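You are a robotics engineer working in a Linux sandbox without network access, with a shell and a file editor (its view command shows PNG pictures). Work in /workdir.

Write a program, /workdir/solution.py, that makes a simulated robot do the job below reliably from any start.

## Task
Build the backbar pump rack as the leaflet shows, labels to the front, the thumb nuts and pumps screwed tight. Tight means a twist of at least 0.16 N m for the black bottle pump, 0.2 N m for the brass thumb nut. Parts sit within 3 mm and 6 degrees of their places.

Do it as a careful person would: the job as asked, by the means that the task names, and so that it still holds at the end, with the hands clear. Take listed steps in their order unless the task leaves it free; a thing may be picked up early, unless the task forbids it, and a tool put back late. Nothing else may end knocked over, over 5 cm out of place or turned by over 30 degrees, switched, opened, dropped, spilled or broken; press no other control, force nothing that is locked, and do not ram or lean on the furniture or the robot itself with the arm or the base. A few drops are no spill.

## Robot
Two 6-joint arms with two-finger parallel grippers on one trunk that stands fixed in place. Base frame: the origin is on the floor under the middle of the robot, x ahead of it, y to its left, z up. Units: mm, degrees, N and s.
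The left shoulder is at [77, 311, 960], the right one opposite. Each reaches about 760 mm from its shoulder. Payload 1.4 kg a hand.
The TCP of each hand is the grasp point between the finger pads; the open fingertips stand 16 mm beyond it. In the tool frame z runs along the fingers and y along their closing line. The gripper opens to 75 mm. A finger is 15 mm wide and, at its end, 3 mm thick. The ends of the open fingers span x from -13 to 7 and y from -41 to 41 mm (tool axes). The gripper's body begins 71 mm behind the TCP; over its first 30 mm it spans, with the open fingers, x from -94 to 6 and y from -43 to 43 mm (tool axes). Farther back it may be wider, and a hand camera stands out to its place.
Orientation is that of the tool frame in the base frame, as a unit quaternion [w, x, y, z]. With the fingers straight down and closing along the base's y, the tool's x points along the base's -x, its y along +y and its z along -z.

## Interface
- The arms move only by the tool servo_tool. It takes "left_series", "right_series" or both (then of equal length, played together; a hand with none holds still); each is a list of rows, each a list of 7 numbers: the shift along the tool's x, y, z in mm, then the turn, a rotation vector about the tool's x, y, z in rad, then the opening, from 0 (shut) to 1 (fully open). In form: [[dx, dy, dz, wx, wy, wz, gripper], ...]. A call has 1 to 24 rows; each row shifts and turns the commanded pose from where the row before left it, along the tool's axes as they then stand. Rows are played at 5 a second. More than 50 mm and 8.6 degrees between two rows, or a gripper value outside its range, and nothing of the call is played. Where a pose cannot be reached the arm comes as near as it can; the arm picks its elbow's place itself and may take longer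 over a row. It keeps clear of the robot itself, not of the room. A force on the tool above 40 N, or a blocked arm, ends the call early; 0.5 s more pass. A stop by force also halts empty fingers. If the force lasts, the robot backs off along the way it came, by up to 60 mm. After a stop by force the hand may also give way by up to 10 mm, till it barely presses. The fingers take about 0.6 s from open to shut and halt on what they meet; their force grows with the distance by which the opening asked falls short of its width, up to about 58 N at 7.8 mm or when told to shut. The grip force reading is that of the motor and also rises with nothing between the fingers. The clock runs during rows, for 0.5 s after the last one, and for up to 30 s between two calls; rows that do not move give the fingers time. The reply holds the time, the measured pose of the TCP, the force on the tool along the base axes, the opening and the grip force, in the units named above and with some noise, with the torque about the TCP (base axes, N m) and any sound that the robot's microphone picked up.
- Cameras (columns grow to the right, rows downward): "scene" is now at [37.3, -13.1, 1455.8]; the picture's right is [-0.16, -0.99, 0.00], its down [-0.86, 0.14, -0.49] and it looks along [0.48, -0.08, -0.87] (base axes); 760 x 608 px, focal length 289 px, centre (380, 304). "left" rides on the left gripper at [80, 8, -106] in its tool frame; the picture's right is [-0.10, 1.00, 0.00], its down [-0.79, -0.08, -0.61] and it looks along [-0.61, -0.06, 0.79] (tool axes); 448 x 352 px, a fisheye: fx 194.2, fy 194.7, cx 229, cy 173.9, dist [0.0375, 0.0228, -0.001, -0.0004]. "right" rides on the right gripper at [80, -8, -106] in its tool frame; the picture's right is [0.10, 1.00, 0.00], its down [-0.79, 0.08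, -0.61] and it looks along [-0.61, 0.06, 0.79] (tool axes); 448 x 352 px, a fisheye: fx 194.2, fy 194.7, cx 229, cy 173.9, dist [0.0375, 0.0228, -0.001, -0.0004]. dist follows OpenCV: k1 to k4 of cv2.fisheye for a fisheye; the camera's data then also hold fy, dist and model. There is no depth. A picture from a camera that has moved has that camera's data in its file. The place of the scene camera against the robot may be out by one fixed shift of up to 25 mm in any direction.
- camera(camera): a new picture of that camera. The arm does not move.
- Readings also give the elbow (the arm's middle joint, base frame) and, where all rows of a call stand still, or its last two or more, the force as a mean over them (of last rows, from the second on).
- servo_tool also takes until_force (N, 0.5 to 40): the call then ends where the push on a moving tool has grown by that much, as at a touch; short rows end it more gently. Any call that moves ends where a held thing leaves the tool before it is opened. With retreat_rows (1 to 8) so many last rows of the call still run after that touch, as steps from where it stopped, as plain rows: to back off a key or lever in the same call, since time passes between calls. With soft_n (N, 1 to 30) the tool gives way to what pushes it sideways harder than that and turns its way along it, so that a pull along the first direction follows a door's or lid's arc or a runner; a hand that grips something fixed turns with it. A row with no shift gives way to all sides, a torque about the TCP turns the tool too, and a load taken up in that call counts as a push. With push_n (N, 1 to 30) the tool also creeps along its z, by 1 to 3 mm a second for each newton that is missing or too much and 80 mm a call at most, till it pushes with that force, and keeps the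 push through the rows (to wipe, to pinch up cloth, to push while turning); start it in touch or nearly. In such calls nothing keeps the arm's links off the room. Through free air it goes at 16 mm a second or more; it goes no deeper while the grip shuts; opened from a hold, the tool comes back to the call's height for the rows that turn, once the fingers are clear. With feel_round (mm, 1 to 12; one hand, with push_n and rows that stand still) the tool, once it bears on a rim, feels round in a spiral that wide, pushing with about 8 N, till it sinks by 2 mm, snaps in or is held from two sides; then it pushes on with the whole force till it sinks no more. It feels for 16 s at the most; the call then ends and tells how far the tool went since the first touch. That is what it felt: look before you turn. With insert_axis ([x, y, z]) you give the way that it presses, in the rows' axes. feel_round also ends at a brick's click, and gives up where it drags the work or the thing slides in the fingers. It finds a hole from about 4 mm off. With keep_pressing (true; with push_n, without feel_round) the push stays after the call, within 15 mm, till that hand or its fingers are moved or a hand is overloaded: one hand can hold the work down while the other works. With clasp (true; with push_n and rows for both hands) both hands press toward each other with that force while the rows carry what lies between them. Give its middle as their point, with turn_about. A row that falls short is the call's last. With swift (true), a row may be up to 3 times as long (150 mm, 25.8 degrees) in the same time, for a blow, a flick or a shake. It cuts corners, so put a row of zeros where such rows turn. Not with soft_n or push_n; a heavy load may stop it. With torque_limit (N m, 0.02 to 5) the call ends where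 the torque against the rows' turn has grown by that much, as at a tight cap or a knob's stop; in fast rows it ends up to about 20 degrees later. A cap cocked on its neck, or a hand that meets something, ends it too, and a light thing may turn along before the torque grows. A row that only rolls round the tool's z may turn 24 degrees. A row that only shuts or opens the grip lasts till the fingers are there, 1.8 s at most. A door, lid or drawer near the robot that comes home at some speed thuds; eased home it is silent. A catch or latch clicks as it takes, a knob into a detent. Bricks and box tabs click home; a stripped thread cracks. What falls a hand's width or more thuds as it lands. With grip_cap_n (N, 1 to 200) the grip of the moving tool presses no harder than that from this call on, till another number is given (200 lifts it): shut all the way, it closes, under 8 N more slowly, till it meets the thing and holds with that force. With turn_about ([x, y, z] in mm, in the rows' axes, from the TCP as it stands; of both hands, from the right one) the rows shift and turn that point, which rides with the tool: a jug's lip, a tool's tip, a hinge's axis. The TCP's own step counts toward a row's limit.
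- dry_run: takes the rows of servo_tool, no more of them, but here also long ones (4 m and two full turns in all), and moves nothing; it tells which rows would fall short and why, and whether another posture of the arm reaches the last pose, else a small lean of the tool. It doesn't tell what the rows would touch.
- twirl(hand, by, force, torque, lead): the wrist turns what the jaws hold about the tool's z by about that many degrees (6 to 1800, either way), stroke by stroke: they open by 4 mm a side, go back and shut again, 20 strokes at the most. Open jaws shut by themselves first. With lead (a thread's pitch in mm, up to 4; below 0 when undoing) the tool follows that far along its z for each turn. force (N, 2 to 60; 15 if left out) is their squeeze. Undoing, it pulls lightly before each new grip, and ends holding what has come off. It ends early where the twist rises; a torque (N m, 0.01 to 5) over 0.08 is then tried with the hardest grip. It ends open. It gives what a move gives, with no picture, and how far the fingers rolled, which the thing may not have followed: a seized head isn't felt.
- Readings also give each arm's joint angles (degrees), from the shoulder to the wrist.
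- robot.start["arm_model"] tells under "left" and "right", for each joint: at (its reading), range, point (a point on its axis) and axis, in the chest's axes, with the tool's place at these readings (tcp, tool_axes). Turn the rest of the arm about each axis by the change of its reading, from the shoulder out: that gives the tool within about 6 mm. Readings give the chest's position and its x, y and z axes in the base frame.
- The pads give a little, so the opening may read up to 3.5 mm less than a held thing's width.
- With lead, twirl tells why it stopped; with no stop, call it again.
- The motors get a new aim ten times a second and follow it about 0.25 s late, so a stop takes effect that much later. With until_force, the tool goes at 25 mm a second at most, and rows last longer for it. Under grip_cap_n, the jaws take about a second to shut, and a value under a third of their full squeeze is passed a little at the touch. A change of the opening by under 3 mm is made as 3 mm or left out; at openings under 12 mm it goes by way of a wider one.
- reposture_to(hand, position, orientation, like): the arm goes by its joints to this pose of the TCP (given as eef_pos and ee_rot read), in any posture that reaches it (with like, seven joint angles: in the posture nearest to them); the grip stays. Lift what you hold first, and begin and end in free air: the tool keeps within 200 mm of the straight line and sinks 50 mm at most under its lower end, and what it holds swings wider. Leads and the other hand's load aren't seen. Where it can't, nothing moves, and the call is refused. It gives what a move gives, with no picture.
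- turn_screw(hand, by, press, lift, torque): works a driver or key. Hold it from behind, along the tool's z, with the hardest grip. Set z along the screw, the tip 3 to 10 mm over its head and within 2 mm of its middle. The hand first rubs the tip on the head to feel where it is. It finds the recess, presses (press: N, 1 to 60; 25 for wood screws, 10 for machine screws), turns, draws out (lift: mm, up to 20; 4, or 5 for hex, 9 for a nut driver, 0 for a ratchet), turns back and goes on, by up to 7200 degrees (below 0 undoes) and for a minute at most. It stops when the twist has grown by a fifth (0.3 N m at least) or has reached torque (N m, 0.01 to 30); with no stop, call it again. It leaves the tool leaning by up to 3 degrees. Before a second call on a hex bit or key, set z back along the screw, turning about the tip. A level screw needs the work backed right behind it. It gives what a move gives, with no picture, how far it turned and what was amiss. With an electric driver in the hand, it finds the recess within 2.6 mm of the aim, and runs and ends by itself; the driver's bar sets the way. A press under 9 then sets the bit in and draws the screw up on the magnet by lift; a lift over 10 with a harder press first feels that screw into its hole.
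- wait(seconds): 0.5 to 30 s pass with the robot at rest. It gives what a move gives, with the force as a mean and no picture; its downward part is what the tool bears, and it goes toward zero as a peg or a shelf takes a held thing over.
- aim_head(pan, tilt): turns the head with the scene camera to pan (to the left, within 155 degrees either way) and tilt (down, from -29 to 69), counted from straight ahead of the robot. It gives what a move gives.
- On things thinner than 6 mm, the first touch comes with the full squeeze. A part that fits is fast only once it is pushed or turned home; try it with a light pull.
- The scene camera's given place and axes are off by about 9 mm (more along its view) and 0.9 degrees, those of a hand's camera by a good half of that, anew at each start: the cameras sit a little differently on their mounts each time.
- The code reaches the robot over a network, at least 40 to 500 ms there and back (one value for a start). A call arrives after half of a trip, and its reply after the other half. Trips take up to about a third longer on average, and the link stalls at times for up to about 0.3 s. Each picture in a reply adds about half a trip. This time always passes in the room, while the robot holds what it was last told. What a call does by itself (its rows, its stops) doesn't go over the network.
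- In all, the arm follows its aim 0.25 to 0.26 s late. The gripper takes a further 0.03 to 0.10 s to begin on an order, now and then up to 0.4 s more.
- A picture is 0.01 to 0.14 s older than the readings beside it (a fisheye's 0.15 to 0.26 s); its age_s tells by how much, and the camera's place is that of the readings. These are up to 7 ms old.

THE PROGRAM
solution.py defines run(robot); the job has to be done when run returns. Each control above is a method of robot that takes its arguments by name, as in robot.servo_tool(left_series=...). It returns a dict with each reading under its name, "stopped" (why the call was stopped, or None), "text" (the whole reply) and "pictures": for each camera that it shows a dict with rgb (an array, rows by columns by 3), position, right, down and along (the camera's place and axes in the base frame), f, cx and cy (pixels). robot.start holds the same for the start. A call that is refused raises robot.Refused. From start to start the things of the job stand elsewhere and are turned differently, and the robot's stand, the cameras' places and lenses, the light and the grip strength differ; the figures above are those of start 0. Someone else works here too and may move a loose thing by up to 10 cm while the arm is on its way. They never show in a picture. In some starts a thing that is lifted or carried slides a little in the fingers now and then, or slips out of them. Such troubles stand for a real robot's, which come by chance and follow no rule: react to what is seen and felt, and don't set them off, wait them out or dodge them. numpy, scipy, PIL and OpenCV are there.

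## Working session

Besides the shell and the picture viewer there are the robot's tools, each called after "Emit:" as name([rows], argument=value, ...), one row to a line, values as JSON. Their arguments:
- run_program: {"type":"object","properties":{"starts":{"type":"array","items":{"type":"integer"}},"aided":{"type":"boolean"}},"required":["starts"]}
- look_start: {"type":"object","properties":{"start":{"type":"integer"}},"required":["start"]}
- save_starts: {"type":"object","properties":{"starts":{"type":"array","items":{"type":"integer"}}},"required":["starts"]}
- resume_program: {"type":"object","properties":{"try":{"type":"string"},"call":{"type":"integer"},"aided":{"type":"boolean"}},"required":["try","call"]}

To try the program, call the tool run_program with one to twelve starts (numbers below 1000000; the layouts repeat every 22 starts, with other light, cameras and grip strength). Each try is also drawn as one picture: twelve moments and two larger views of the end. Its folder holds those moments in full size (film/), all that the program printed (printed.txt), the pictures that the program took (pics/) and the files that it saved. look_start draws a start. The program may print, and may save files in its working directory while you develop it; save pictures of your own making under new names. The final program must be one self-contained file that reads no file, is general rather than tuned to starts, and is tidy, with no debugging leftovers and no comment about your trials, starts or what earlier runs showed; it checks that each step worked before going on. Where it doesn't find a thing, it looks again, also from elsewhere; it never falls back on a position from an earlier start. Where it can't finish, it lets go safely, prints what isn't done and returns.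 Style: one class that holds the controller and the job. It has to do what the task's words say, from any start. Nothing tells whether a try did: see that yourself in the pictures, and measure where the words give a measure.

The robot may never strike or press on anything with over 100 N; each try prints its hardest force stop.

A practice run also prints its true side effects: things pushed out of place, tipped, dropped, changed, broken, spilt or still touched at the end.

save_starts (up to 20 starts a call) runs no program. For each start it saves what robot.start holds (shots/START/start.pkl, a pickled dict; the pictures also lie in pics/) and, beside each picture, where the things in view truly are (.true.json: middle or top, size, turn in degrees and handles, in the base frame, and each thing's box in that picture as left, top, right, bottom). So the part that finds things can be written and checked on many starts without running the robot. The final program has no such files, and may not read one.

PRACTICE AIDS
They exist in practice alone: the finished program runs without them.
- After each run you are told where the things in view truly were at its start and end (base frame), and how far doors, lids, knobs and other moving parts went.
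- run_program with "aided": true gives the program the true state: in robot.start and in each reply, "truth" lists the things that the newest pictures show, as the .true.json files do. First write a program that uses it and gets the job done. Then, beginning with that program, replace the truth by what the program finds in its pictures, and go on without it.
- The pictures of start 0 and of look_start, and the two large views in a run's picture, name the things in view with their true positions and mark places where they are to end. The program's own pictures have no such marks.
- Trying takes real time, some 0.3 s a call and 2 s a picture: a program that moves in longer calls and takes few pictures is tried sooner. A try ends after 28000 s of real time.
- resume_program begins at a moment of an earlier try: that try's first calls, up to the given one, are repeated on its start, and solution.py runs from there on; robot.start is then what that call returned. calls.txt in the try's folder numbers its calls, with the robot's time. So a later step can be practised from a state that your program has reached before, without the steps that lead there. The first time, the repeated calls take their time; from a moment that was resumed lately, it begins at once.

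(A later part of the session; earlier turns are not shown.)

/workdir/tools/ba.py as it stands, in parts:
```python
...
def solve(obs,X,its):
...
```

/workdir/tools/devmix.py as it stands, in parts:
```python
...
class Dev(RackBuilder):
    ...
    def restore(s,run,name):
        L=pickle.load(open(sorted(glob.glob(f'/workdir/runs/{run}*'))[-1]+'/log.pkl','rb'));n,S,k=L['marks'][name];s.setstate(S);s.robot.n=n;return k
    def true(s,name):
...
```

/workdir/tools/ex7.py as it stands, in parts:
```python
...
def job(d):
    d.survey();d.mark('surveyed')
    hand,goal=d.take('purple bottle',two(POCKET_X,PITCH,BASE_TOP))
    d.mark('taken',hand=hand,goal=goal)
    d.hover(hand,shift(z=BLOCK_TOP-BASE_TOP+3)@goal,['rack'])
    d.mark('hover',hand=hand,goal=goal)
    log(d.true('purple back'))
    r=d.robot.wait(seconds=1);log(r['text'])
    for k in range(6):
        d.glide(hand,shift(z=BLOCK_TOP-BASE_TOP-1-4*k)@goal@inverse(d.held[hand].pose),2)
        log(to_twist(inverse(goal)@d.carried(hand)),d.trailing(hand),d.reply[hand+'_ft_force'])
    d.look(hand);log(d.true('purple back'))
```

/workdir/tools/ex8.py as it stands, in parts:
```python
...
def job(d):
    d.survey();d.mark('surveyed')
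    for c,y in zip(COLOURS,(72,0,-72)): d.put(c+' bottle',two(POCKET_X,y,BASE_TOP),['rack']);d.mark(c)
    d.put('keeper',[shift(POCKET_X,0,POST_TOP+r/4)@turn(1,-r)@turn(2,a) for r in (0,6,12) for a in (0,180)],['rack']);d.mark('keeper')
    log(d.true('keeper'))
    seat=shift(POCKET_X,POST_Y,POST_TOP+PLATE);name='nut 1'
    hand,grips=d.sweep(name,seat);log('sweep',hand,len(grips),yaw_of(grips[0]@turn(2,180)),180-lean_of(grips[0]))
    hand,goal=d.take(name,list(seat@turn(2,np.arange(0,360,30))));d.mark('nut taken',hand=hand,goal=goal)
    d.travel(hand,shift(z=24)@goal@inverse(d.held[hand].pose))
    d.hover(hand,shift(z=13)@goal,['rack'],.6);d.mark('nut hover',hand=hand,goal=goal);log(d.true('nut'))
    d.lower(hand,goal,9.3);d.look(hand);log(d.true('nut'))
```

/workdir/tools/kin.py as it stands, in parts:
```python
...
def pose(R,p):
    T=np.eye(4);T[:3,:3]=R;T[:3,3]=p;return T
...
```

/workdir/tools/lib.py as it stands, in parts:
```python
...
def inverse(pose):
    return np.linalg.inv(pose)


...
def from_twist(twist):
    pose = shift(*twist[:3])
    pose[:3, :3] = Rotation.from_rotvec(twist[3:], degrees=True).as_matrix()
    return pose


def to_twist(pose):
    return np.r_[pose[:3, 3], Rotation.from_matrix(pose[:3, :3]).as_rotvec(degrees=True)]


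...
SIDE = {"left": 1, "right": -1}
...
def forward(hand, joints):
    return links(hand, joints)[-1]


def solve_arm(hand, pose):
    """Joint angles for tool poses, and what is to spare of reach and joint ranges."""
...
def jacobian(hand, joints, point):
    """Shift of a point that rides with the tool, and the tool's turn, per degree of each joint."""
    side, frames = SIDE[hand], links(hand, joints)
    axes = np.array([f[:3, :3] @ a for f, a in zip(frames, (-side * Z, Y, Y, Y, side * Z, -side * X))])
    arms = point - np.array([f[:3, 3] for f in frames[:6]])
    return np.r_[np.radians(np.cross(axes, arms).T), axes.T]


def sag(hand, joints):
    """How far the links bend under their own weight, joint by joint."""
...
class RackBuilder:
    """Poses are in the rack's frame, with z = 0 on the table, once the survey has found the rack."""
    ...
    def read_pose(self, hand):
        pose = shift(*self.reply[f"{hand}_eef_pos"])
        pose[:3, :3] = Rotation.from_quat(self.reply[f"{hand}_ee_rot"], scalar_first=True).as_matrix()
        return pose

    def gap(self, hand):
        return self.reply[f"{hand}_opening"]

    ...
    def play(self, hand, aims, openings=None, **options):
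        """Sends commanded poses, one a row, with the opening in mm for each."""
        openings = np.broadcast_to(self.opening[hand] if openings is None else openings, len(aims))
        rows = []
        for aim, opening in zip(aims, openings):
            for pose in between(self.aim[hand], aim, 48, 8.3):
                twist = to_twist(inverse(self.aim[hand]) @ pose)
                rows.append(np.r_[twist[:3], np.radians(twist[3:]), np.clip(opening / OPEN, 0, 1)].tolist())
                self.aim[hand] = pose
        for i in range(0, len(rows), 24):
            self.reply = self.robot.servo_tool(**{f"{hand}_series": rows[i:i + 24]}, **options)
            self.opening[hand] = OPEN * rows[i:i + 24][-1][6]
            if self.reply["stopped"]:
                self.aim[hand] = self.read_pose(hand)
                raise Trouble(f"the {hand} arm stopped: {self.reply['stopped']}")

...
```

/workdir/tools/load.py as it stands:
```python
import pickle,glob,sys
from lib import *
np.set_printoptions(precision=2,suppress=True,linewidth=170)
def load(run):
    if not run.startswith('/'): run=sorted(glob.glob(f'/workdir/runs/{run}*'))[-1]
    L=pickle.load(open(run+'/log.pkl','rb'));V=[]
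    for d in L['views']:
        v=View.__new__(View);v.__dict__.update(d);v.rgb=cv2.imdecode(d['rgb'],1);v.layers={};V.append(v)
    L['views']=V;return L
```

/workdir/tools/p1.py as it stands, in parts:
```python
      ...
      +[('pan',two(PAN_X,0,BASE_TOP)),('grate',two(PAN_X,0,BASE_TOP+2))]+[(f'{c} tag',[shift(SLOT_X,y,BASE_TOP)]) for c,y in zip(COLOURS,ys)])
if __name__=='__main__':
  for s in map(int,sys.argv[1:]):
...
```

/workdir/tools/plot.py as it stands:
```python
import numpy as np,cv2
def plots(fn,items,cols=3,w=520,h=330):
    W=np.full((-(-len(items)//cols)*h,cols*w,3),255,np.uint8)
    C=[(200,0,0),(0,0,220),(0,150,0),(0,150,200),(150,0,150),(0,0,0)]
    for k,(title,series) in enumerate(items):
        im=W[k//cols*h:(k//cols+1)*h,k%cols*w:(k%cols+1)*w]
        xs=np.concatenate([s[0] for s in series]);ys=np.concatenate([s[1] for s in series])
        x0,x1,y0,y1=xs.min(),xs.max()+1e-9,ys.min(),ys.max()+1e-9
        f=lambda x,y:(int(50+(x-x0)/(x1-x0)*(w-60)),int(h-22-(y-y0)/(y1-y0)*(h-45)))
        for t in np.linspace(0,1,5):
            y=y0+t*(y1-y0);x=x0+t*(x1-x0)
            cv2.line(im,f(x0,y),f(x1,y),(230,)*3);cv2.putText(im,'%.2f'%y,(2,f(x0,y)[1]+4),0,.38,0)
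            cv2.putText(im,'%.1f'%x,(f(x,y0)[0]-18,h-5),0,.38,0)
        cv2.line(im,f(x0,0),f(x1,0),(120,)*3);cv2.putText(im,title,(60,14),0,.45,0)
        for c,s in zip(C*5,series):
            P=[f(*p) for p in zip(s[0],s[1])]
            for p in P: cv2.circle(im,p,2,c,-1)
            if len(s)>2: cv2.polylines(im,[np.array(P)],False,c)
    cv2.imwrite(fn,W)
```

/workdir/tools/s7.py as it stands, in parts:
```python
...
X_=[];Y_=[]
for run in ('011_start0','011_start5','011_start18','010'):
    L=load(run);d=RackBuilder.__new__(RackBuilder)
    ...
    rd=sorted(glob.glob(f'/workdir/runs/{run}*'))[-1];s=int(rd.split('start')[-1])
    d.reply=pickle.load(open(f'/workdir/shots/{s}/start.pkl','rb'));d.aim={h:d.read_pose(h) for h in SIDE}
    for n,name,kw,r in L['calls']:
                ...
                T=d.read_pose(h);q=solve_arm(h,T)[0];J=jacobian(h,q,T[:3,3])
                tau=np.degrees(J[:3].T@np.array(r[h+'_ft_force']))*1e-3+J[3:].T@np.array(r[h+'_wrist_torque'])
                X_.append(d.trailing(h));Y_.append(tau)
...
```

```bash
cd /workdir; for s in 0 1 18; do echo == $s; grep -v -e found -e located runs/013_start$s/log.txt | cut -c1-150 | tail -n +18 ; cat runs/013_start$s/printed.txt | tail -3; done | head -230
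```

```text
== 0
61 118 in hand purple bottle 0.63 83.49 [ 0.06  0.04 -0.03  0.11 -0.16  0.04] [0.37 0.28 0.57 0.29 0.37 0.31] 23.1
61 118 seen [ 0.43 -1.24  1.43 -0.47 -0.08 -0.64]
64 120 settled True [-0.25  0.39 -1.35 -0.41  0.14  0.37] [ 0.09 -1.16  0.26 -0.71  0.36  0.28]
MARK purple bottle hover 0 call 64
65 122 lowered 13.3 [ 1.45 -2.93 13.96 -0.2  -0.35 -0.  ] [ 0.13  0.96  0.66 -0.19  0.45 -0.63]
66 124 lowered -2 [ 2.09 -1.95  5.25 -0.22 -0.34  0.05] [-0.37  1.23  1.66 -1.46 -0.   -0.59]
68 126 in hand purple bottle 0.67 87.94 [ 0.   -0.14 -0.25  0.04  1.01  0.14] [0.35 0.27 0.53 0.29 0.35 0.31] 23.1
68 126 seen [-1.58  3.4   0.4   0.63  0.87  0.08]
73 130 settled False [ 0.06  0.78  0.72  0.26  1.69 -0.47] [-0.06  0.17  0.42 -0.67 -0.42  0.42]
74 130 in hand purple bottle 0.67 87.93 [-0.05 -0.04  0.1  -0.02  0.01  0.02] [0.35 0.28 0.52 0.29 0.35 0.31] 23.1
74 130 seen [-0.23  0.73 -0.28  0.45  1.77 -0.44]
MARK purple bottle hover 1 call 74
75 133 lowered 13.3 [-0.36 -0.6  11.95 -0.    0.4   0.03] [ 0.31 -1.69  1.61 -1.37  0.65  0.32]
76 134 lowered -2 [-0.4  -1.02  1.82 -0.08  0.06  0.12] [ 0.23  0.34  1.09 -1.3   0.48 -0.29]
79 137 refit purple bottle 0.65 81.11 [ 0.49 -0.07  1.48 -0.37 -0.66  0.74] [0.59 0.57 0.31]
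MARK purple call 79
79 137 plan orange bottle left (np.float64(16.8), 10, np.float64(41.0)) -12.76 55.0
81 142 refit orange bottle 0.54 69.93 [ 2.62 -1.63  0.9   0.    0.    1.25] [0.74 0.37 0.24]
83 143 refit orange bottle 0.53 62.51 [-1.93 -1.73  1.6   0.   -0.   -0.41] [0.41 0.25 0.24]
84 145 before settle [ 3.11 -0.45  0.46]
87 147 after settle [ 1.32 -0.28 -0.17]
88 148 closed 22.5 39.5
89 150 lifted [ 1.41 -1.61 30.79] [-0.09 -1.25 -0.47  0.26 -0.14 -0.52]
90 150 in hand orange bottle 0.59 61.24 [ 1.18  0.24 -1.59  0.17 -1.19  0.8 ] [0.31 0.37 0.65 0.44 0.46 0.38] 22.5
93 157 in hand orange bottle 0.53 59.19 [ 0.39  0.31 -1.17  0.19 -1.   -0.23] [0.27 0.37 0.51 0.45 0.48 0.39] 22.5
93 157 seen [ 2.15  4.52  4.24 -0.02 -0.1   0.08]
94 158 glided [ 4.4   0.35 -1.07  0.04 -0.18  0.21] [ 0.49  0.01  0.99 -1.07  0.45  0.54]
99 163 settled False [-2.1   0.32 -1.24  0.17  0.07 -0.05] [ 0.39 -2.11  1.57 -0.4   0.54 -0.71]
100 163 in hand orange bottle 0.54 60.48 [ 0.11  0.18 -0.13 -0.    0.01 -0.25] [0.27 0.37 0.5  0.44 0.45 0.39] 22.5
100 163 seen [-1.91  2.67 -2.91  0.04  0.08  0.36]
105 167 settled True [-0.78  0.59  0.77 -0.18 -0.67  0.19] [ 0.5  -1.59  0.89 -1.56  0.36  0.3 ]
106 167 in hand orange bottle 0.53 58.6 [ 0.01  0.15  0.08 -0.01 -0.01 -0.19] [0.27 0.38 0.51 0.44 0.47 0.39] 22.5
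106 167 seen [-0.86  0.84  0.36 -0.34 -0.6   0.3 ]
111 171 settled False [-0.02 -0.02 -2.05 -0.16 -1.03 -0.01] [ 0.35 -1.77  1.26 -1.29  0.24 -0.41]
MARK orange bottle hover 0 call 111
112 173 lowered 13.3 [ 3.22  0.37 15.91  0.   -0.18  0.01] [-0.04  0.56  0.4  -0.07 -0.5   0.61]
113 175 lowered -2 [ 3.78 -0.72  2.11  0.01 -0.17  0.16] [ 0.39  0.26  2.92 -2.03 -0.25  0.48]
116 178 refit orange bottle 0.47 59.81 [ 0.46 -0.87  1.2  -0.19 -0.48  2.04] [0.92 0.66 0.26]
MARK orange call 116
116 178 plan green bottle left (np.float64(6.8), 10, np.float64(9.0)) -50.72 85.0
119 186 refit green bottle 0.74 82.38 [-1.31  1.86 -0.54 -0.   -0.   -0.43] [0.77 0.17 0.32]
121 188 refit green bottle 0.55 53.8 [-0.68  0.3  -0.08 -0.    0.    0.17] [0.64 0.34 0.31]
122 189 before settle [4.57 1.42 3.18]
126 192 after settle [ 0.38 -0.65 -3.15]
127 194 closed 22.3 38.9
128 195 lifted [-0.55 -0.64 22.53] [ 0.19 -2.47  2.91 -2.31  0.08  0.57]
129 195 in hand green bottle 0.57 51.11 [-3.27  1.35  1.19  0.25 -0.54  0.51] [0.2  0.28 0.42 0.61 0.62 0.29] 22.3
132 204 in hand green bottle 0.72 63.66 [-0.02  0.16  0.55  0.01  0.58 -0.23] [0.18 0.23 0.42 0.59 0.51 0.23] 22.3
132 204 seen [ 0.57 -4.71 -2.47 -1.13 -1.68  0.44]
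133 206 glided [-1.03 -0.53 -3.78 -0.4  -0.53 -0.22] [ 0.47 -2.29  2.7  -2.22  0.11 -0.53]
136 208 settled True [-0.31 -0.1  -0.46 -0.16 -0.18  0.32] [ 0.49 -3.07  3.16 -2.23  0.4   0.36]
137 208 in hand green bottle 0.74 65.41 [ 0.05  0.03  0.29 -0.07  0.42 -0.03] [0.18 0.23 0.45 0.59 0.56 0.23] 22.3
137 208 seen [-0.59 -2.32 -1.83 -0.1  -0.69  0.52]
139 210 settled True [ 0.02  0.5  -0.01  0.05 -0.33  0.13] [ 0.48 -2.75  2.64 -2.2   0.7  -0.62]
140 210 in hand green bottle 0.74 64.86 [ 0.03  0.03  0.23 -0.06  0.29 -0.03] [0.18 0.23 0.45 0.59 0.57 0.23] 22.3
140 210 seen [ 0.86  0.69  0.14  0.1  -0.58  0.21]
MARK green bottle hover 0 call 140
141 212 lowered 13.3 [-1.61 -1.73 20.16 -0.43  0.25  0.91] [ 0.3   0.27  3.41 -2.26 -0.58  0.11]
143 214 in hand green bottle 0.71 62.92 [-0.01  0.02 -0.03 -0.06 -0.07 -0.02] [0.18 0.23 0.48 0.59 0.61 0.24] 22.3
143 214 seen [-0.59  0.14 -3.59 -0.51 -0.34 -0.04]
144 215 settled True [-0.48  0.19 -1.69 -0.51 -0.34 -0.04] [ 0.31 -3.12  3.36 -1.83 -0.36  0.7 ]
145 215 in hand green bottle 0.72 63.67 [ 0.01  0.03  0.04 -0.06  0.07 -0.04] [0.18 0.23 0.48 0.59 0.59 0.23] 22.3
145 215 seen [-0.17  0.19 -1.86 -0.56 -0.43 -0.06]
MARK green bottle hover 1 call 145
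146 217 lowered 13.3 [-4.23  6.97 22.23  1.52  1.29  0.04] [ 0.2   0.41  2.81 -0.32 -0.11  0.33]
148 218 in hand green bottle 0.71 62.56 [ 0.01  0.    0.24  0.01  0.28 -0.01] [0.18 0.23 0.49 0.59 0.6  0.23] 22.3
148 218 seen [-1.52  2.6  -2.53  0.37 -0.37 -0.24]
153 223 settled False [-1.3   1.05  1.98  1.22 -0.6  -0.18] [ 0.06 -2.52  2.39 -2.03 -0.26  0.19]
154 223 in hand green bottle 0.72 63.29 [ 0.01  0.05  0.18 -0.    0.2  -0.07] [0.18 0.23 0.49 0.59 0.6  0.23] 22.3
154 223 seen [-0.89  1.9   1.27  1.3  -0.81 -0.24]
159 227 settled False [ 1.7  -2.5  -2.23 -0.33 -1.28 -0.54] [ 0.32 -2.96  2.94 -2.42  0.78 -0.16]
160 227 in hand green bottle 0.71 62.19 [ 0.01 -0.03  0.03 -0.    0.01  0.02] [0.18 0.23 0.47 0.58 0.6  0.23] 22.3
160 227 seen [ 0.59 -3.57 -2.11 -0.03 -1.26 -0.42]
165 232 settled False [-0.57  1.73  2.01  1.25  0.24 -0.6 ] [ 0.51 -2.37  2.43 -2.41 -0.03 -0.59]
MARK green bottle hover 2 call 165
166 234 lowered 13.3 [-1.92  0.13 18.61 -0.28 -0.04  0.51] [ 0.34 -0.1   2.81 -2.01  0.1  -0.29]
167 236 lowered -2 [-4.09 -0.01 18.65 -0.11  1.18  1.69] [ 0.18  0.14  5.89 -2.95 -2.51  1.85]
169 238 in hand green bottle 0.7 61.75 [-0.07 -0.01 -0.03  0.02  0.13  0.06] [0.18 0.24 0.48 0.59 0.6  0.24] 22.3
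169 238 seen [-2.44 -3.54 -3.8  -0.83 -0.53  0.16]
170 239 glided [-0.33 -1.38 -5.02 -0.66 -0.53  0.24] [ 0.37 -2.73  3.33 -2.53  0.29  0.46]
173 242 settled True [-0.26 -0.35  0.82  0.02 -0.11  0.18] [ 0.51 -2.85  2.42 -1.4   0.35  0.78]
174 242 in hand green bottle 0.69 60.61 [ 0.02 -0.03 -0.01  0.06  0.09  0.02] [0.18 0.24 0.5  0.6  0.64 0.24] 22.3
174 242 seen [-1.6  -2.87  0.8  -0.2  -0.2   0.31]
175 243 settled True [ 0.42  0.5   1.03 -0.03 -0.18 -0.01] [ 0.48 -2.78  2.61 -1.89  0.38  0.57]
176 243 in hand green bottle 0.7 61.9 [ 0.   -0.06 -0.16  0.04 -0.14  0.05] [0.18 0.24 0.48 0.6  0.61 0.24] 22.3
176 243 seen [-0.67  0.63  0.4  -0.3  -0.16 -0.06]
MARK green bottle hover 3 call 176
177 245 lowered 13.3 [-2.6  -0.44 19.38  0.45  0.78  1.24] [ 0.3   0.3   2.81 -1.14 -0.58  0.6 ]
cpu 31.98 robot 246.1 calls 178
  File "solution.py", line 1356, in put
    raise Trouble(f"the {name} doesn't go in")
<run_path>.Trouble: the green bottle doesn't go in
== 1
63 128 in hand purple bottle 0.41 33.07 [-0.03 -0.03  0.09  0.03 -0.02  0.22] [0.64 0.37 0.96 0.56 0.6  0.58] 22.9
63 128 seen [ 0.98  1.37  0.52  0.49  0.14 -0.11]
64 129 settled True [-0.17 -0.46  0.83 -0.03  0.37 -0.64] [-0.11 -1.41 -0.11 -0.12 -0.71 -0.3 ]
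MARK purple bottle hover 0 call 64
65 131 lowered 13.3 [-0.23 -0.06 11.21 -0.07  0.18  0.2 ] [ 0.26  0.84  0.41 -0.24  0.56  0.21]
66 133 lowered -2 [ 0.06 -0.08  0.61  0.18 -0.18 -0.01] [ 0.18  1.36  0.7  -0.96  0.29 -0.42]
69 135 refit purple bottle 0.54 43.09 [ 0.61  0.57  1.7  -0.76  0.38  0.03] [0.93 1.31 0.48]
MARK purple call 69
69 135 plan orange bottle left (np.float64(17.4), 10, np.float64(72.0)) -25.28 45.0
71 139 refit orange bottle 0.57 74.12 [-0.72 -0.77 -1.02 -0.    0.    1.15] [0.64 0.33 0.36]
73 141 refit orange bottle 0.58 75.96 [ 0.39  0.18  0.64 -0.    0.    0.36] [0.48 0.29 0.22]
74 142 before settle [0.89 0.32 0.03]
74 142 after settle [0.89 0.32 0.03]
75 144 closed 22.2 41.5
76 146 lifted [ 2.17 -0.21 28.71] [ 0.29 -1.65 -0.34  0.02  0.51  0.31]
77 146 in hand orange bottle 0.55 73.21 [ 2.6   0.51 -0.89  0.43  0.15  0.1 ] [0.33 0.33 0.57 0.39 0.36 0.39] 22.2
79 151 in hand orange bottle 0.36 48.56 [ 0.35  0.34 -0.54  0.11 -1.   -0.16] [0.31 0.33 0.65 0.45 0.49 0.39] 22.2
79 151 seen [ 2.76  5.7   5.78  0.3   0.32 -0.43]
80 153 glided [ 3.04 -1.34 -5.65 -0.43 -0.36 -0.22] [-0.44  0.83 -0.1  -0.18 -0.01 -0.32]
83 155 settled True [ 0.45 -0.78 -1.18  0.1  -0.25 -0.27] [-0.21 -1.85  0.3  -1.17 -0.38 -0.24]
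84 155 in hand orange bottle 0.4 54.25 [ 0.06  0.15 -0.19  0.13  0.52 -0.19] [0.3  0.33 0.65 0.44 0.42 0.39] 22.2
84 155 seen [ 3.18  0.7  -1.54  0.18 -0.81 -0.56]
85 157 settled True [-0.49 -0.37  0.16  0.08 -0.11 -0.21] [-0.19 -1.8   0.2  -1.02  0.28 -0.14]
86 157 in hand orange bottle 0.36 47.85 [ 0.05  0.01 -0.16  0.15 -0.46  0.02] [0.32 0.36 0.7  0.47 0.51 0.41] 22.2
86 157 seen [-0.81 -0.04  1.11  0.28  0.4  -0.41]
MARK orange bottle hover 0 call 86
87 159 lowered 13.3 [-0.45  0.77 11.08  0.03 -0.09 -0.07] [ 0.11  0.67  0.73 -0.41  0.67  0.46]
88 161 lowered -2 [-0.76  1.91  0.8   0.13  0.02  0.15] [ 0.12  0.93  1.42 -1.3   0.46  0.21]
91 163 refit orange bottle 0.39 48.54 [-0.26  1.4   1.22 -0.15  0.88  0.49] [0.84 0.69 0.39]
MARK orange call 91
91 163 plan green bottle left (np.float64(16.7), 10, np.float64(42.0)) 58.32 45.0
93 168 refit green bottle 0.61 43.45 [-2.2   0.75 -0.57  0.   -0.    0.  ] [0.47 1.13 0.45]
95 170 refit green bottle 0.49 14.15 [ 0.72  0.1  -0.17  0.    0.   -0.03] [0.5  1.42 0.69]
96 172 before settle [-2.1  -1.24 -1.34]
99 174 after settle [-1.1   0.55 -0.95]
100 176 closed 22.4 40.0
101 178 lifted [ 0.54  0.1  31.61] [-0.3  -0.98 -0.66 -0.   -0.5  -0.4 ]
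102 178 in hand green bottle 0.57 44.81 [-0.18  0.84 -0.51 -0.23  0.66  1.32] [0.43 0.32 0.62 0.49 0.7  0.45] 22.4
105 187 in hand green bottle 0.53 56.32 [ 0.04  0.09 -0.08  0.41 -0.63 -0.01] [0.44 0.29 0.64 0.4  0.58 0.36] 22.4
105 187 seen [-1.13  2.36  6.33  0.07  0.53 -0.09]
106 189 glided [-3.39  2.6  -4.95  0.56  0.98  0.15] [ 0.36  0.42  1.1  -1.58  0.64  0.26]
109 192 settled True [ 0.37  0.59 -1.29  0.22  0.22  0.56] [ 0.28 -2.05  1.22 -1.58  0.19  0.18]
110 192 in hand green bottle 0.56 58.86 [ 0.07  0.03 -0.14  0.15 -0.11  0.1 ] [0.43 0.29 0.63 0.39 0.54 0.35] 22.4
110 192 seen [-0.04  0.27 -0.37  0.05  0.26  0.33]
MARK green bottle hover 0 call 110
111 194 lowered 13.3 [-1.53  0.88 10.98  0.66  0.15  0.04] [ 0.1   0.66  1.08 -1.27 -0.68 -0.38]
112 196 lowered -2 [-0.25  0.78  2.14  0.59  0.34 -0.02] [-0.36  0.61  2.71 -2.97 -0.74  0.08]
115 198 refit green bottle 0.62 69.8 [ 0.26  0.21  2.07 -0.47 -0.56 -0.04] [0.59 0.98 0.34]
MARK green call 115
115 198 plan keeper right (np.float64(12.7), np.float64(6.0), np.float64(47.0)) -2.32 45.0
120 213 refit keeper 0.77 119.25 [ 1.66 -1.34  0.69 -0.    0.    0.05] [0.14 0.25 0.18]
122 214 refit keeper 0.77 103.19 [-0.21  0.66  0.74 -0.    0.   -0.17] [0.14 0.35 0.17]
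123 216 before settle [ 1.44  0.87 -2.  ]
126 219 after settle [-0.9  -0.17  0.17]
127 220 closed 38.9 48.0
128 222 lifted [-0.12 -0.05 24.64] [-0.24 -1.16 -0.44 -0.07 -0.46 -0.05]
129 222 in hand keeper 0.82 104.89 [-0.79  0.12  1.53  0.24 -0.71  0.02] [0.16 0.17 0.27 0.33 0.08 0.3 ] 38.9
132 230 in hand keeper 0.8 102.41 [ 0.04 -0.04  0.03 -0.08  0.03  0.04] [0.19 0.19 0.31 0.36 0.08 0.33] 38.9
132 230 seen [-0.38  1.69  6.28  0.3  -0.62 -0.37]
133 231 glided [ 0.07  1.82 -2.88  0.38 -0.23  0.13] [ 0.41 -1.48  0.84 -1.09 -0.45 -0.06]
136 234 settled True [ 0.54  0.07  1.85 -0.13  0.12  0.04] [ 0.43 -1.57  0.26 -1.2  -0.55  0.54]
137 234 in hand keeper 0.82 105.59 [ 0.   -0.04  0.01  0.01 -0.01  0.03] [0.17 0.18 0.29 0.34 0.08 0.32] 38.9
137 234 seen [ 0.5   0.06  1.84 -0.15  0.11  0.01]
MARK keeper hover 0 call 137
138 236 lowered 13.4 [ 1.45 -0.31  9.96  0.23 -0.5  -0.22] [ 0.2   0.82  0.27 -0.38 -0.15  0.07]
139 238 lowered -2 [-0.12 -0.13  0.3  -0.23 -0.18  0.13] [-0.01  0.93  1.23 -1.35 -0.22 -0.29]
142 240 refit keeper 0.81 57.98 [ 0.19  0.02  0.21 -0.18  0.03  0.06] [0.16 0.5  0.3 ]
MARK keeper call 142
[{'name': 'white keeper plate', 'centre': [517.0, -34.0, 850.0], 'size': [270.0, 40.0, 5.0], 'yaw': 90.0, 'tilt': 0, 'foot_top_z': [848.0, 853.0]}]
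sweep left 19 45.0 25.0
cpu 34.71 robot 240.4 calls 142
  File "solution.py", line 1238, in plan
    raise Trouble(f"no grip takes the {name} to its place")
<run_path>.Trouble: no grip takes the nut 1 to its place
== 18
69 132 seen [ 2.4  -0.5   2.09  0.44 -0.72  0.15]
70 133 settled True [-0.41  0.1  -0.03  0.67 -0.3   0.04] [-0.13 -1.02  0.12 -0.58  0.34  0.4 ]
MARK purple bottle hover 0 call 70
71 135 lowered 13.3 [ 1.16  1.39 12.21  0.12 -0.13 -0.27] [ 0.16  0.57 -0.76 -0.12  0.17 -0.63]
72 136 lowered -2 [ 3.03  1.45  1.02  0.27 -0.51 -0.26] [-0.29  1.09  0.83 -0.33 -0.88 -0.49]
75 139 refit purple bottle 0.55 45.1 [ 0.32 -0.38  0.87 -0.12 -0.27 -0.71] [0.88 0.71 0.29]
MARK purple call 75
75 139 plan orange bottle right (np.float64(17.5), 10, np.float64(64.0)) 45.03 45.0
77 144 refit orange bottle 0.58 70.85 [-0.17 -0.06 -1.43 -0.   -0.   -1.32] [0.74 0.49 0.35]
79 146 refit orange bottle 0.5 60.8 [ 2.01 -0.68 -0.39 -0.   -0.   -0.39] [0.6  0.42 0.26]
80 147 before settle [ 0.75 -0.11  0.01]
80 147 after settle [ 0.75 -0.11  0.01]
81 149 closed 22.8 41.8
82 150 lifted [ 1.35 -1.29 28.3 ] [-0.16 -1.22 -1.07  0.68  0.14  0.22]
83 150 in hand orange bottle 0.64 83.81 [ 0.54  0.55 -0.72  0.04 -0.37 -0.27] [0.4  0.29 0.58 0.32 0.39 0.33] 22.8
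85 156 in hand orange bottle 0.45 58.13 [ 0.04  0.17 -0.26  0.19 -0.82 -0.08] [0.4  0.32 0.61 0.37 0.49 0.36] 22.8
85 156 seen [-2.26 -1.32  3.99  0.13  0.03  0.23]
90 160 settled False [ 1.06 -0.13  0.97  0.34 -0.47 -0.18] [-0.05 -1.34  0.06 -0.42  0.38  0.5 ]
91 160 in hand orange bottle 0.43 56.54 [ 0.08  0.02 -0.09 -0.01  0.23 -0.03] [0.4  0.33 0.6  0.37 0.47 0.36] 22.8
91 160 seen [ 0.94 -0.89  0.73  0.17 -0.32 -0.27]
93 162 settled True [-0.65 -0.28  0.42  0.27 -0.34 -0.12] [-0.11  1.06 -0.35 -0.15 -0.46 -0.41]
94 162 in hand orange bottle 0.42 54.93 [-0.03  0.01  0.05 -0.   -0.06 -0.03] [0.4  0.33 0.61 0.38 0.49 0.36] 22.8
94 162 seen [ 0.13 -0.08  1.19  0.35 -0.49 -0.13]
MARK orange bottle hover 0 call 94
95 164 lowered 13.3 [ 6.15  3.54 18.94  0.77 -1.35  0.21] [ 0.02  1.55  0.35  0.62 -0.31 -0.29]
97 165 in hand orange bottle 0.46 59.62 [-0.02 -0.08 -0.07  0.1   2.35 -0.02] [0.38 0.34 0.55 0.37 0.47 0.35] 22.8
97 165 seen [-3.04 -3.48  3.33 -1.18  1.75 -0.21]
98 166 glided [-1.56 -0.17 -0.89 -0.24  0.29  0.02] [ 0.18 -1.16  0.71 -1.   -0.68  0.4 ]
103 170 settled True [-0.56  0.15 -0.12  0.09 -0.37  0.15] [ 0.22 -1.04  0.08 -0.57  0.4   0.31]
104 170 in hand orange bottle 0.43 54.0 [ 0.02 -0.02 -0.11 -0.05  0.26 -0.03] [0.4  0.33 0.59 0.37 0.46 0.35] 22.8
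104 170 seen [-1.1  -0.7  -0.25 -0.12 -0.13  0.18]
107 173 settled True [-0.27 -0.01 -1.65 -0.03 -0.24 -0.17] [ 0.14  0.6  -0.03 -0.51  0.32  0.59]
108 173 in hand orange bottle 0.45 54.89 [-0.04  0.02 -0.06  0.02 -0.1  -0.03] [0.4  0.33 0.59 0.37 0.47 0.35] 22.8
108 173 seen [ 0.41  0.14 -1.47  0.01 -0.41 -0.21]
MARK orange bottle hover 1 call 108
109 174 lowered 13.3 [ 4.63  0.98 18.63  0.59 -0.78 -0.26] [-0.09  1.53  0.66 -0.18 -0.46 -0.11]
110 177 lowered -2 [ 9.33  5.53  8.15  1.22 -1.68 -0.2 ] [ 0.38  1.72  0.91  0.41  0.   -0.73]
112 179 in hand orange bottle 0.46 57.41 [ 0.11  0.18  0.23 -0.26 -6.32 -0.02] [0.42 0.32 0.64 0.4  0.44 0.38] 22.8
112 179 seen [  1.74   0.55 -10.92   2.13  -3.42  -0.43]
113 181 glided [-2.21 -0.57 -3.56 -0.35  0.42  0.14] [ 0.19  0.67 -1.01  0.52 -0.21 -0.37]
116 183 settled True [ 0.49  0.48  0.1  -0.6   0.23  0.35] [ 0.1   0.44 -0.43  0.28  0.39  0.6 ]
117 183 in hand orange bottle 0.45 57.3 [ 0.15 -0.09 -0.21 -0.09 -0.15 -0.01] [0.42 0.31 0.64 0.37 0.49 0.37] 22.8
117 183 seen [ 1.31  0.62  5.17 -0.33 -0.02  0.42]
118 184 glided [-2.34 -2.06 -1.37 -0.27  0.46 -0.05] [-0.12  0.37  0.54 -1.08  0.2   0.49]
120 186 settled True [ 0.16 -0.49 -1.64  0.08 -0.06 -0.58] [-0.18  0.38  0.14 -0.87 -0.06  0.53]
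121 186 in hand orange bottle 0.47 60.0 [ 0.11 -0.02 -0.24 -0.07 -0.24 -0.03] [0.41 0.31 0.61 0.37 0.48 0.37] 22.8
121 186 seen [-0.75  0.66 -1.66  0.21 -0.13 -0.35]
MARK orange bottle hover 2 call 121
122 188 lowered 13.3 [ 1.94  0.34 13.64  0.34 -0.19 -0.22] [-0.13  1.03  0.51 -0.18 -0.4  -0.6 ]
123 190 lowered -2 [ 2.08  1.58  1.9   0.28 -0.38 -0.42] [ 0.22  1.38  0.83 -0.7   0.03 -0.88]
126 192 refit orange bottle 0.47 55.06 [ 0.6   0.55  1.57 -0.06 -0.96 -0.99] [0.81 0.68 0.4 ]
MARK orange call 126
126 192 plan green bottle right (np.float64(17.1), 10, np.float64(105.0)) 102.55 45.0
128 197 refit green bottle 0.74 96.48 [ 1.02  0.89 -0.47 -0.    0.    1.87] [0.6  0.28 0.26]
130 198 refit green bottle 0.72 93.8 [ 0.02  0.72  0.38 -0.    0.    0.27] [0.46 0.23 0.17]
131 200 before settle [ 1.57  0.55 -0.87]
134 202 after settle [ 0.46  0.97 -0.28]
135 203 closed 22.1 41.2
136 205 lifted [-1.19 -0.55 26.2 ] [-0.12 -1.43 -0.89  0.77 -0.26  0.22]
137 205 in hand green bottle 0.71 78.02 [-1.33  0.04 -1.67  0.6   1.55 -0.2 ] [0.51 0.3  0.61 0.34 0.57 0.33] 22.1
140 212 in hand green bottle 0.68 75.17 [ 0.07  0.09  0.18  0.12 -0.03  0.11] [0.52 0.31 0.64 0.37 0.57 0.35] 22.1
```

```bash
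cd /workdir; sed -n 118,132p runs/013_start0/calls.txt | cut -c1-220; cd tools; cat > c1.py <<'E'
from load import *
def replay(run):
    L=load(run);d=RackBuilder.__new__(RackBuilder)
    rd=sorted(glob.glob(f'/workdir/runs/{run}*'))[-1];s=int(rd.split('start')[-1])%22
    d.reply=pickle.load(open(f'/workdir/shots/{s}/start.pkl','rb'));d.aim={h:d.read_pose(h) for h in SIDE};out=[]
    for n,name,kw,r in L['calls']:
        if name not in('servo_tool','wait'): continue
        q0={h:solve_arm(h,d.read_pose(h))[0] for h in SIDE};d.reply=r
        for h in SIDE:
            if h+'_series' in kw or name=='wait':
                C=[solve_arm(h,d.aim[h])[0]]
                for row in kw.get(h+'_series',[]): d.aim[h]=d.aim[h]@from_twist(np.r_[row[:3],np.degrees(row[3:6])]);C.append(solve_arm(h,d.aim[h])[0])
                q,sp=solve_arm(h,d.read_pose(h))
                out.append(dict(n=n,h=h,C=np.array(C),q0=q0[h],q=q,gap=r[h+'_opening'],spare=sp,r=r,name=name))
    return L,out
if __name__=='__main__':
    L,O=replay(sys.argv[1])
    for o in O:
        if int(sys.argv[2])<=o['n']<=int(sys.argv[3]): print(o['n'],len(o['C'])-1,'%3d'%o['spare'],'dc',o['C'][-1]-o['C'][0],'dq',o['q']-o['q0'],'tr',o['C'][-1]-o['q'])
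E
python3 c1.py 013_start18 84 110; python3 c1.py 013_start0 118 128
```

```text
118 185.9 s servo_tool
119 186.0 s camera
120 187.5 s servo_tool
121 187.7 s camera
122 188.7 s servo_tool
123 189.8 s servo_tool
124 190.6 s servo_tool
125 191.4 s servo_tool
126 192.2 s servo_tool
127 193.8 s servo_tool
128 195.4 s servo_tool
129 195.5 s camera
130 202.1 s servo_tool
131 204.3 s servo_tool
132 204.4 s camera
84 20 127 dc [-15.32 -25.77  42.29 -13.32  -2.32  -2.2 ] dq [-15.46 -27.28  40.77 -12.11  -2.15  -1.78] tr [-0.02  0.3   0.45 -0.54 -0.03 -0.2 ]
86 1 127 dc [ 0.    1.3   0.   -0.88  0.    0.  ] dq [ 0.11  0.87  0.48 -0.99  0.12  0.04] tr [-0.13  0.73 -0.03 -0.42 -0.15 -0.24]
87 1 127 dc [ 0.   -1.88  0.   -0.46  0.   -0.36] dq [ 0.01 -0.14 -0.03 -0.47 -0.09 -0.28] tr [-0.15 -1.01  0.   -0.41 -0.07 -0.33]
88 1 126 dc [-0.   -0.22 -0.   -0.    0.86  1.04] dq [-0.06  0.    0.05 -0.06  0.35  0.29] tr [-0.09 -1.23 -0.05 -0.35  0.45  0.43]
89 1 127 dc [ 0.   -0.26  0.   -0.    0.    0.21] dq [-0.07 -0.03 -0.05  0.07 -0.01  0.32] tr [-0.02 -1.46  0.01 -0.42  0.46  0.31]
90 1 127 dc [ 0.  -0.2  0.  -0.   0.   0.2] dq [ 0.03 -0.32 -0.06  0.    0.08  0.01] tr [-0.05 -1.34  0.06 -0.42  0.38  0.5 ]
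92 1 127 dc [ 0.  -0.   0.  -0.  -1.1  0. ] dq [ 0.07 -0.26  0.09 -0.14 -0.3   0.22] tr [-0.12 -1.08 -0.03 -0.28 -0.42  0.27]
93 1 126 dc [-0.    2.28 -0.    0.    0.   -0.98] dq [-0.01  0.14  0.33 -0.13  0.04 -0.3 ] tr [-0.11  1.06 -0.35 -0.15 -0.46 -0.41]
95 6 124 dc [ 0.21  1.93  1.57 -2.37 -0.06 -0.15] dq [ 0.08  1.44  0.86 -3.14 -0.22 -0.27] tr [ 0.02  1.55  0.35  0.62 -0.31 -0.29]
96 4 128 dc [ 0.22 -3.83 -3.43  4.73  1.23  0.86] dq [ 0.02 -1.36 -1.94  4.38  0.42  0.26] tr [ 0.21 -0.92 -1.14  0.98  0.5   0.31]
98 1 122 dc [ 0.16 -0.73  4.71 -6.08 -1.45  0.16] dq [ 0.19 -0.49  2.86 -4.11 -0.27  0.07] tr [ 0.18 -1.16  0.71 -1.   -0.68  0.4 ]
99 1 122 dc [ 0.    0.    0.   -0.27  0.   -0.97] dq [-0.05 -0.09  0.39 -0.42 -0.24 -0.44] tr [ 0.24 -1.07  0.32 -0.84 -0.44 -0.13]
100 1 121 dc [ 0.   -0.13 -0.   -0.24  0.   -0.06] dq [-0.   -0.03  0.11 -0.7   0.04  0.03] tr [ 0.24 -1.17  0.22 -0.38 -0.48 -0.21]
101 1 120 dc [ 0.   -0.23  0.27 -0.   -0.   -0.03] dq [ 0.05 -0.42  0.45 -0.03 -0.01 -0.07] tr [ 0.19 -0.98  0.04 -0.35 -0.47 -0.17]
102 1 120 dc [-0.    0.    0.   -0.1  -0.   -0.14] dq [-0.02  0.01  0.02  0.01 -0.16 -0.34] tr [ 0.2  -0.99  0.03 -0.45 -0.31  0.02]
103 1 121 dc [ 0.   -0.    0.   -0.14  1.13  0.97] dq [-0.01  0.05 -0.06 -0.02  0.43  0.68] tr [ 0.22 -1.04  0.08 -0.57  0.4   0.31]
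105 1 120 dc [ 0.    0.    0.   -0.22  0.07  0.18] dq [ 0.    0.02  0.02 -0.04  0.    0.  ] tr [ 0.22 -1.06  0.06 -0.75  0.47  0.49]
106 1 120 dc [ 0.    0.    0.   -0.23  0.07  0.18] dq [ 0.02 -0.1   0.14 -0.57  0.02 -0.07] tr [ 0.2  -0.96 -0.08 -0.41  0.52  0.75]
107 1 120 dc [ 0.    2.    0.   -0.    0.09  0.25] dq [ 0.06  0.43 -0.05  0.1   0.29  0.4 ] tr [ 0.14  0.6  -0.03 -0.51  0.32  0.59]
109 5 119 dc [-0.8   1.92  1.38 -1.94 -1.43 -0.8 ] dq [-0.57  1.    0.7  -2.27 -0.65 -0.1 ] tr [-0.09  1.53  0.66 -0.18 -0.46 -0.11]
110 9 116 dc [ 0.82  1.84  1.53 -3.35  0.55 -0.47] dq [ 0.36  1.64  1.27 -3.95  0.09  0.16] tr [ 0.38  1.72  0.91  0.41  0.   -0.73]
118 4  27 dc [ -0.35  10.16   4.63 -14.11  -0.53  -0.19] dq [ -0.23  10.31   4.29 -14.46  -0.47  -0.27] tr [-0.32  0.34  1.69 -0.8  -0.86 -0.33]
120 4  12 dc [  3.7    5.11 -11.11   4.43   3.62   2.36] dq [  3.18   5.7  -11.83   4.84   2.65   1.88] tr [ 0.2  -0.25  2.41 -1.2   0.11  0.15]
122 2   7 dc [ 1.3   2.82 -5.4   1.07  1.44  0.7 ] dq [ 1.18  3.12 -6.02  1.85  1.21  0.47] tr [ 0.32 -0.55  3.04 -1.98  0.34  0.38]
123 1   8 dc [ 0.   -0.37  1.15 -0.   -1.53  0.  ] dq [ 0.04  0.15  0.71 -0.25 -0.69  0.23] tr [ 0.28 -1.08  3.47 -1.73 -0.51  0.16]
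124 1  10 dc [ 0.   -0.78  0.95 -0.    0.   -0.71] dq [ 0.02 -0.91  2.24 -1.56  0.07 -0.56] tr [ 0.26 -0.95  2.18 -0.17 -0.59  0.01]
125 1   9 dc [ 0.   -0.63  0.55 -0.    1.2   0.67] dq [-0.    0.13 -0.45  0.63  0.27 -0.08] tr [ 0.26 -1.71  3.18 -0.8   0.34  0.76]
126 1   9 dc [ 0.   -0.7   0.68  0.    0.   -0.  ] dq [ 0.01 -0.27  0.38  0.05  0.01  0.07] tr [ 0.25 -2.14  3.48 -0.84  0.33  0.69]
127 1  10 dc [ 0. -0.  0. -0.  0.  0.] dq [ 0.02 -0.35  0.66 -0.3   0.26  0.48] tr [ 0.23 -1.79  2.82 -0.54  0.07  0.2 ]
128 4   9 dc [ 0.02 -3.42 -0.72  3.8   0.02 -0.  ] dq [ 0.06 -2.74 -0.8   5.57  0.02 -0.37] tr [ 0.19 -2.47  2.91 -2.31  0.08  0.57]
```

```bash
cd /workdir/tools; cat > c2.py <<'E'
from c1 import *
for run in ('013_start0','013_start1','013_start18','011_start5'):
    L,O=replay(run)
    for h in SIDE:
        A=[];y=[];J_=[]
        for o in O:
            if o['h']!=h or o['gap']<70 and not 34<o['gap']<60 or len(o['C'])<4 or o['gap']<40: continue
            last=o['C'][-1]-o['C'][-3];Ji=np.linalg.inv(jacobian(h,o['q'],np.array([400.,0,900])))
            for j in range(6):
                if abs(last[j])>.5 and abs(o['q'][j]-o['q0'][j])>1.5 and np.sign(last[j])==np.sign(o['q'][j]-o['q0'][j]):
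                    A.append(np.r_[np.eye(6)[j]*np.sign(last[j]),Ji[j]]);y.append(o['C'][-1][j]-o['q'][j]);J_.append(j)
        A=np.array(A);y=np.array(y);J_=np.array(J_)
        c=np.linalg.solve(A.T@A+np.diag([1e-6]*6+[.003]*3+[.3]*3),A.T@y);r=y-A@c
        print(run,h,len(y),'b',c[:6],'E',c[6:],'res',np.array([r[J_==j].std() for j in range(6)]))
E
python3 c2.py
```

```text
013_start0 left 90 b [0.2  0.8  0.39 0.63 0.46 0.47] E [-2.78 -0.26  0.16 -0.11  0.3  -0.07] res [0.14 0.38 0.5  0.38 0.23 0.24]
013_start0 right 56 b [0.23 0.77 0.72 0.44 0.52 0.44] E [ 1.4   0.46  1.21  0.08 -0.16 -0.16] res [0.18 0.16 0.24 0.27 0.13 0.14]
013_start1 left 54 b [0.46 0.82 0.66 0.7  0.58 0.44] E [-0.09 -0.52  1.07 -0.06 -0.16 -0.04] res [0.23 0.18 0.28 0.19 0.1  0.3 ]
013_start1 right 103 b [0.28 0.92 0.74 0.62 0.46 0.44] E [ 0.47 -0.5   0.59 -0.06 -0.03  0.  ] res [0.19 0.35 0.46 0.39 0.16 0.2 ]
013_start18 left 54 b [0.46 0.82 0.66 0.7  0.58 0.44] E [-0.09 -0.52  1.07 -0.06 -0.16 -0.04] res [0.23 0.18 0.28 0.19 0.1  0.3 ]
013_start18 right 103 b [0.28 0.92 0.74 0.62 0.46 0.44] E [ 0.47 -0.5   0.59 -0.06 -0.03  0.  ] res [0.19 0.35 0.46 0.39 0.16 0.2 ]
011_start5 left 56 b [0.25 0.63 0.71 0.62 0.64 0.52] E [ 0.94 -0.02  0.17  0.16 -0.1   0.06] res [0.16 0.28 0.23 0.16 0.2  0.19]
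011_start5 right 56 b [0.29 0.55 0.42 0.66 0.5  0.36] E [ 1.37  0.38 -0.16  0.03 -0.1  -0.06] res [0.14 0.32 0.27 0.21 0.18 0.2 ]
```

```bash
cd /workdir/tools; sed -i "s|run=sorted(glob.glob(f'/workdir/runs/{run}\*'))\[-1\]|run=(glob.glob(f'/workdir/runs/{run}') or sorted(glob.glob(f'/workdir/runs/{run}*')))[-1]|" load.py; sed -i "s|rd=sorted(glob.glob(f'/workdir/runs/{run}\*'))\[-1\]|rd=run|" c1.py; sed -i "s|sorted(glob.glob(f'/workdir/runs/{run}\*'))\[-1\]+'/log.pkl'|f'/workdir/runs/{run}/log.pkl'|" devmix.py; cat > c3.py <<'E'
from c1 import *
from plot import plots
D=[]
for run in ('013_start0','013_start1','013_start18','012_start0','012_start1'):
    L,O=replay(run);S=L['marks']['surveyed'][1][0];prev=None
    for v in L['views']:
        if v.call<50: continue
        o=[o for o in O if o['h']==v.hand and o['n']<v.call];hist=o;o=o[-1]
        if not 20<o['gap']<41 or abs(v.pose[1,3])>260 or v.pose[2,3]<120: prev=None;continue
        # v.pose is the located one
        q=o['q'];P=S['base'][v.hand]@forward(v.hand,q+S['zeros'][v.hand]+sag(v.hand,q))@v.mount
        tool=v.pose@inverse(v.mount);nom=P@inverse(v.mount)
        e=np.r_[tool[:3,3]-nom[:3,3],to_twist(tool@inverse(nom))[3:]]
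        J=np.kron(np.eye(2),S['base'][v.hand][:3,:3])@jacobian(v.hand,q,forward(v.hand,q)[:3,3])
        r=o['r'];h=v.hand;Jb=jacobian(h,q,forward(h,q)[:3,3]);tau=np.degrees(Jb[:3].T@np.array(r[h+'_ft_force']))*1e-3+Jb[3:].T@np.array(r[h+'_wrist_torque'])
        F={'tr':np.tanh((o['C'][-1]-q)/.15),'trlin':o['C'][-1]-q,'tau':tau}
        for p in (.03,.06,.12,.25,.5):
            s=np.zeros(6)
            for k in hist: s=np.clip(s+(k['q']-k['q0'])/p,-1,1)
            F['play%.2f'%p]=s
        cur=(e,J,F,q,v.call,run)
        if prev and np.abs(prev[3]-q).max()<9: D.append((prev,cur))
        prev=cur
print(len(D));W=np.array([1,1,1,5,5,5.])
y=np.concatenate([W*(b[0]-a[0]) for a,b in D]);print('raw',y.reshape(-1,6).std(0)/W)
for keys in [[k] for k in D[0][0][2]]+[['play0.12','tau'],['play0.12','trlin']]:
    A=np.concatenate([np.hstack([W[:,None]*b[1]*(b[2][k]-a[2][k]) for k in keys]) for a,b in D]);w=np.ones(len(y))
    for i in range(10): c=np.linalg.solve(A.T@(w[:,None]*A)+np.eye(A.shape[1]),A.T@(w*y));w=1/(1+((y-A@c)/.6)**2)
    print(keys,c,(y-A@c).reshape(-1,6).std(0)/W,np.median(np.abs(y-A@c).reshape(-1,6),0)[:3])
E
python3 c3.py
```

```text
26
raw [0.62 1.04 1.41 0.1  0.12 0.14]
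['tr'] [-0.11 -0.06  0.   -0.02 -0.06 -0.06] [0.5  0.9  1.14 0.05 0.08 0.12] [0.29 0.41 0.28]
['trlin'] [-0.44 -0.07 -0.04 -0.06 -0.12 -0.1 ] [0.46 0.74 1.04 0.06 0.07 0.11] [0.24 0.32 0.23]
['tau'] [ 0.02  0.12 -0.07 -0.    0.17  0.25] [0.67 1.06 1.15 0.09 0.09 0.14] [0.45 0.64 0.35]
['play0.03'] [-0.04 -0.05 -0.05 -0.06  0.01 -0.03] [0.58 0.99 1.14 0.08 0.09 0.13] [0.33 0.45 0.43]
['play0.06'] [-0.07 -0.06 -0.04 -0.06  0.   -0.04] [0.49 0.84 1.08 0.07 0.09 0.11] [0.24 0.49 0.32]
['play0.12'] [-0.11 -0.07 -0.04 -0.04 -0.02 -0.04] [0.37 0.61 1.08 0.07 0.09 0.09] [0.17 0.36 0.27]
['play0.25'] [-0.12 -0.07 -0.03 -0.04 -0.01 -0.05] [0.39 0.68 1.13 0.07 0.1  0.1 ] [0.21 0.34 0.33]
['play0.50'] [-0.14 -0.06 -0.02 -0.03 -0.03 -0.07] [0.43 0.74 1.26 0.08 0.11 0.1 ] [0.21 0.41 0.41]
['play0.12', 'tau'] [-0.12 -0.06 -0.04 -0.04 -0.03 -0.04  0.04  0.02 -0.01 -0.02  0.12  0.15] [0.39 0.52 1.05 0.07 0.08 0.08] [0.16 0.29 0.27]
['play0.12', 'trlin'] [-0.09 -0.   -0.02 -0.01 -0.01 -0.02 -0.31 -0.06 -0.03 -0.05 -0.09 -0.07] [0.32 0.44 1.03 0.06 0.07 0.07] [0.19 0.23 0.23]
```

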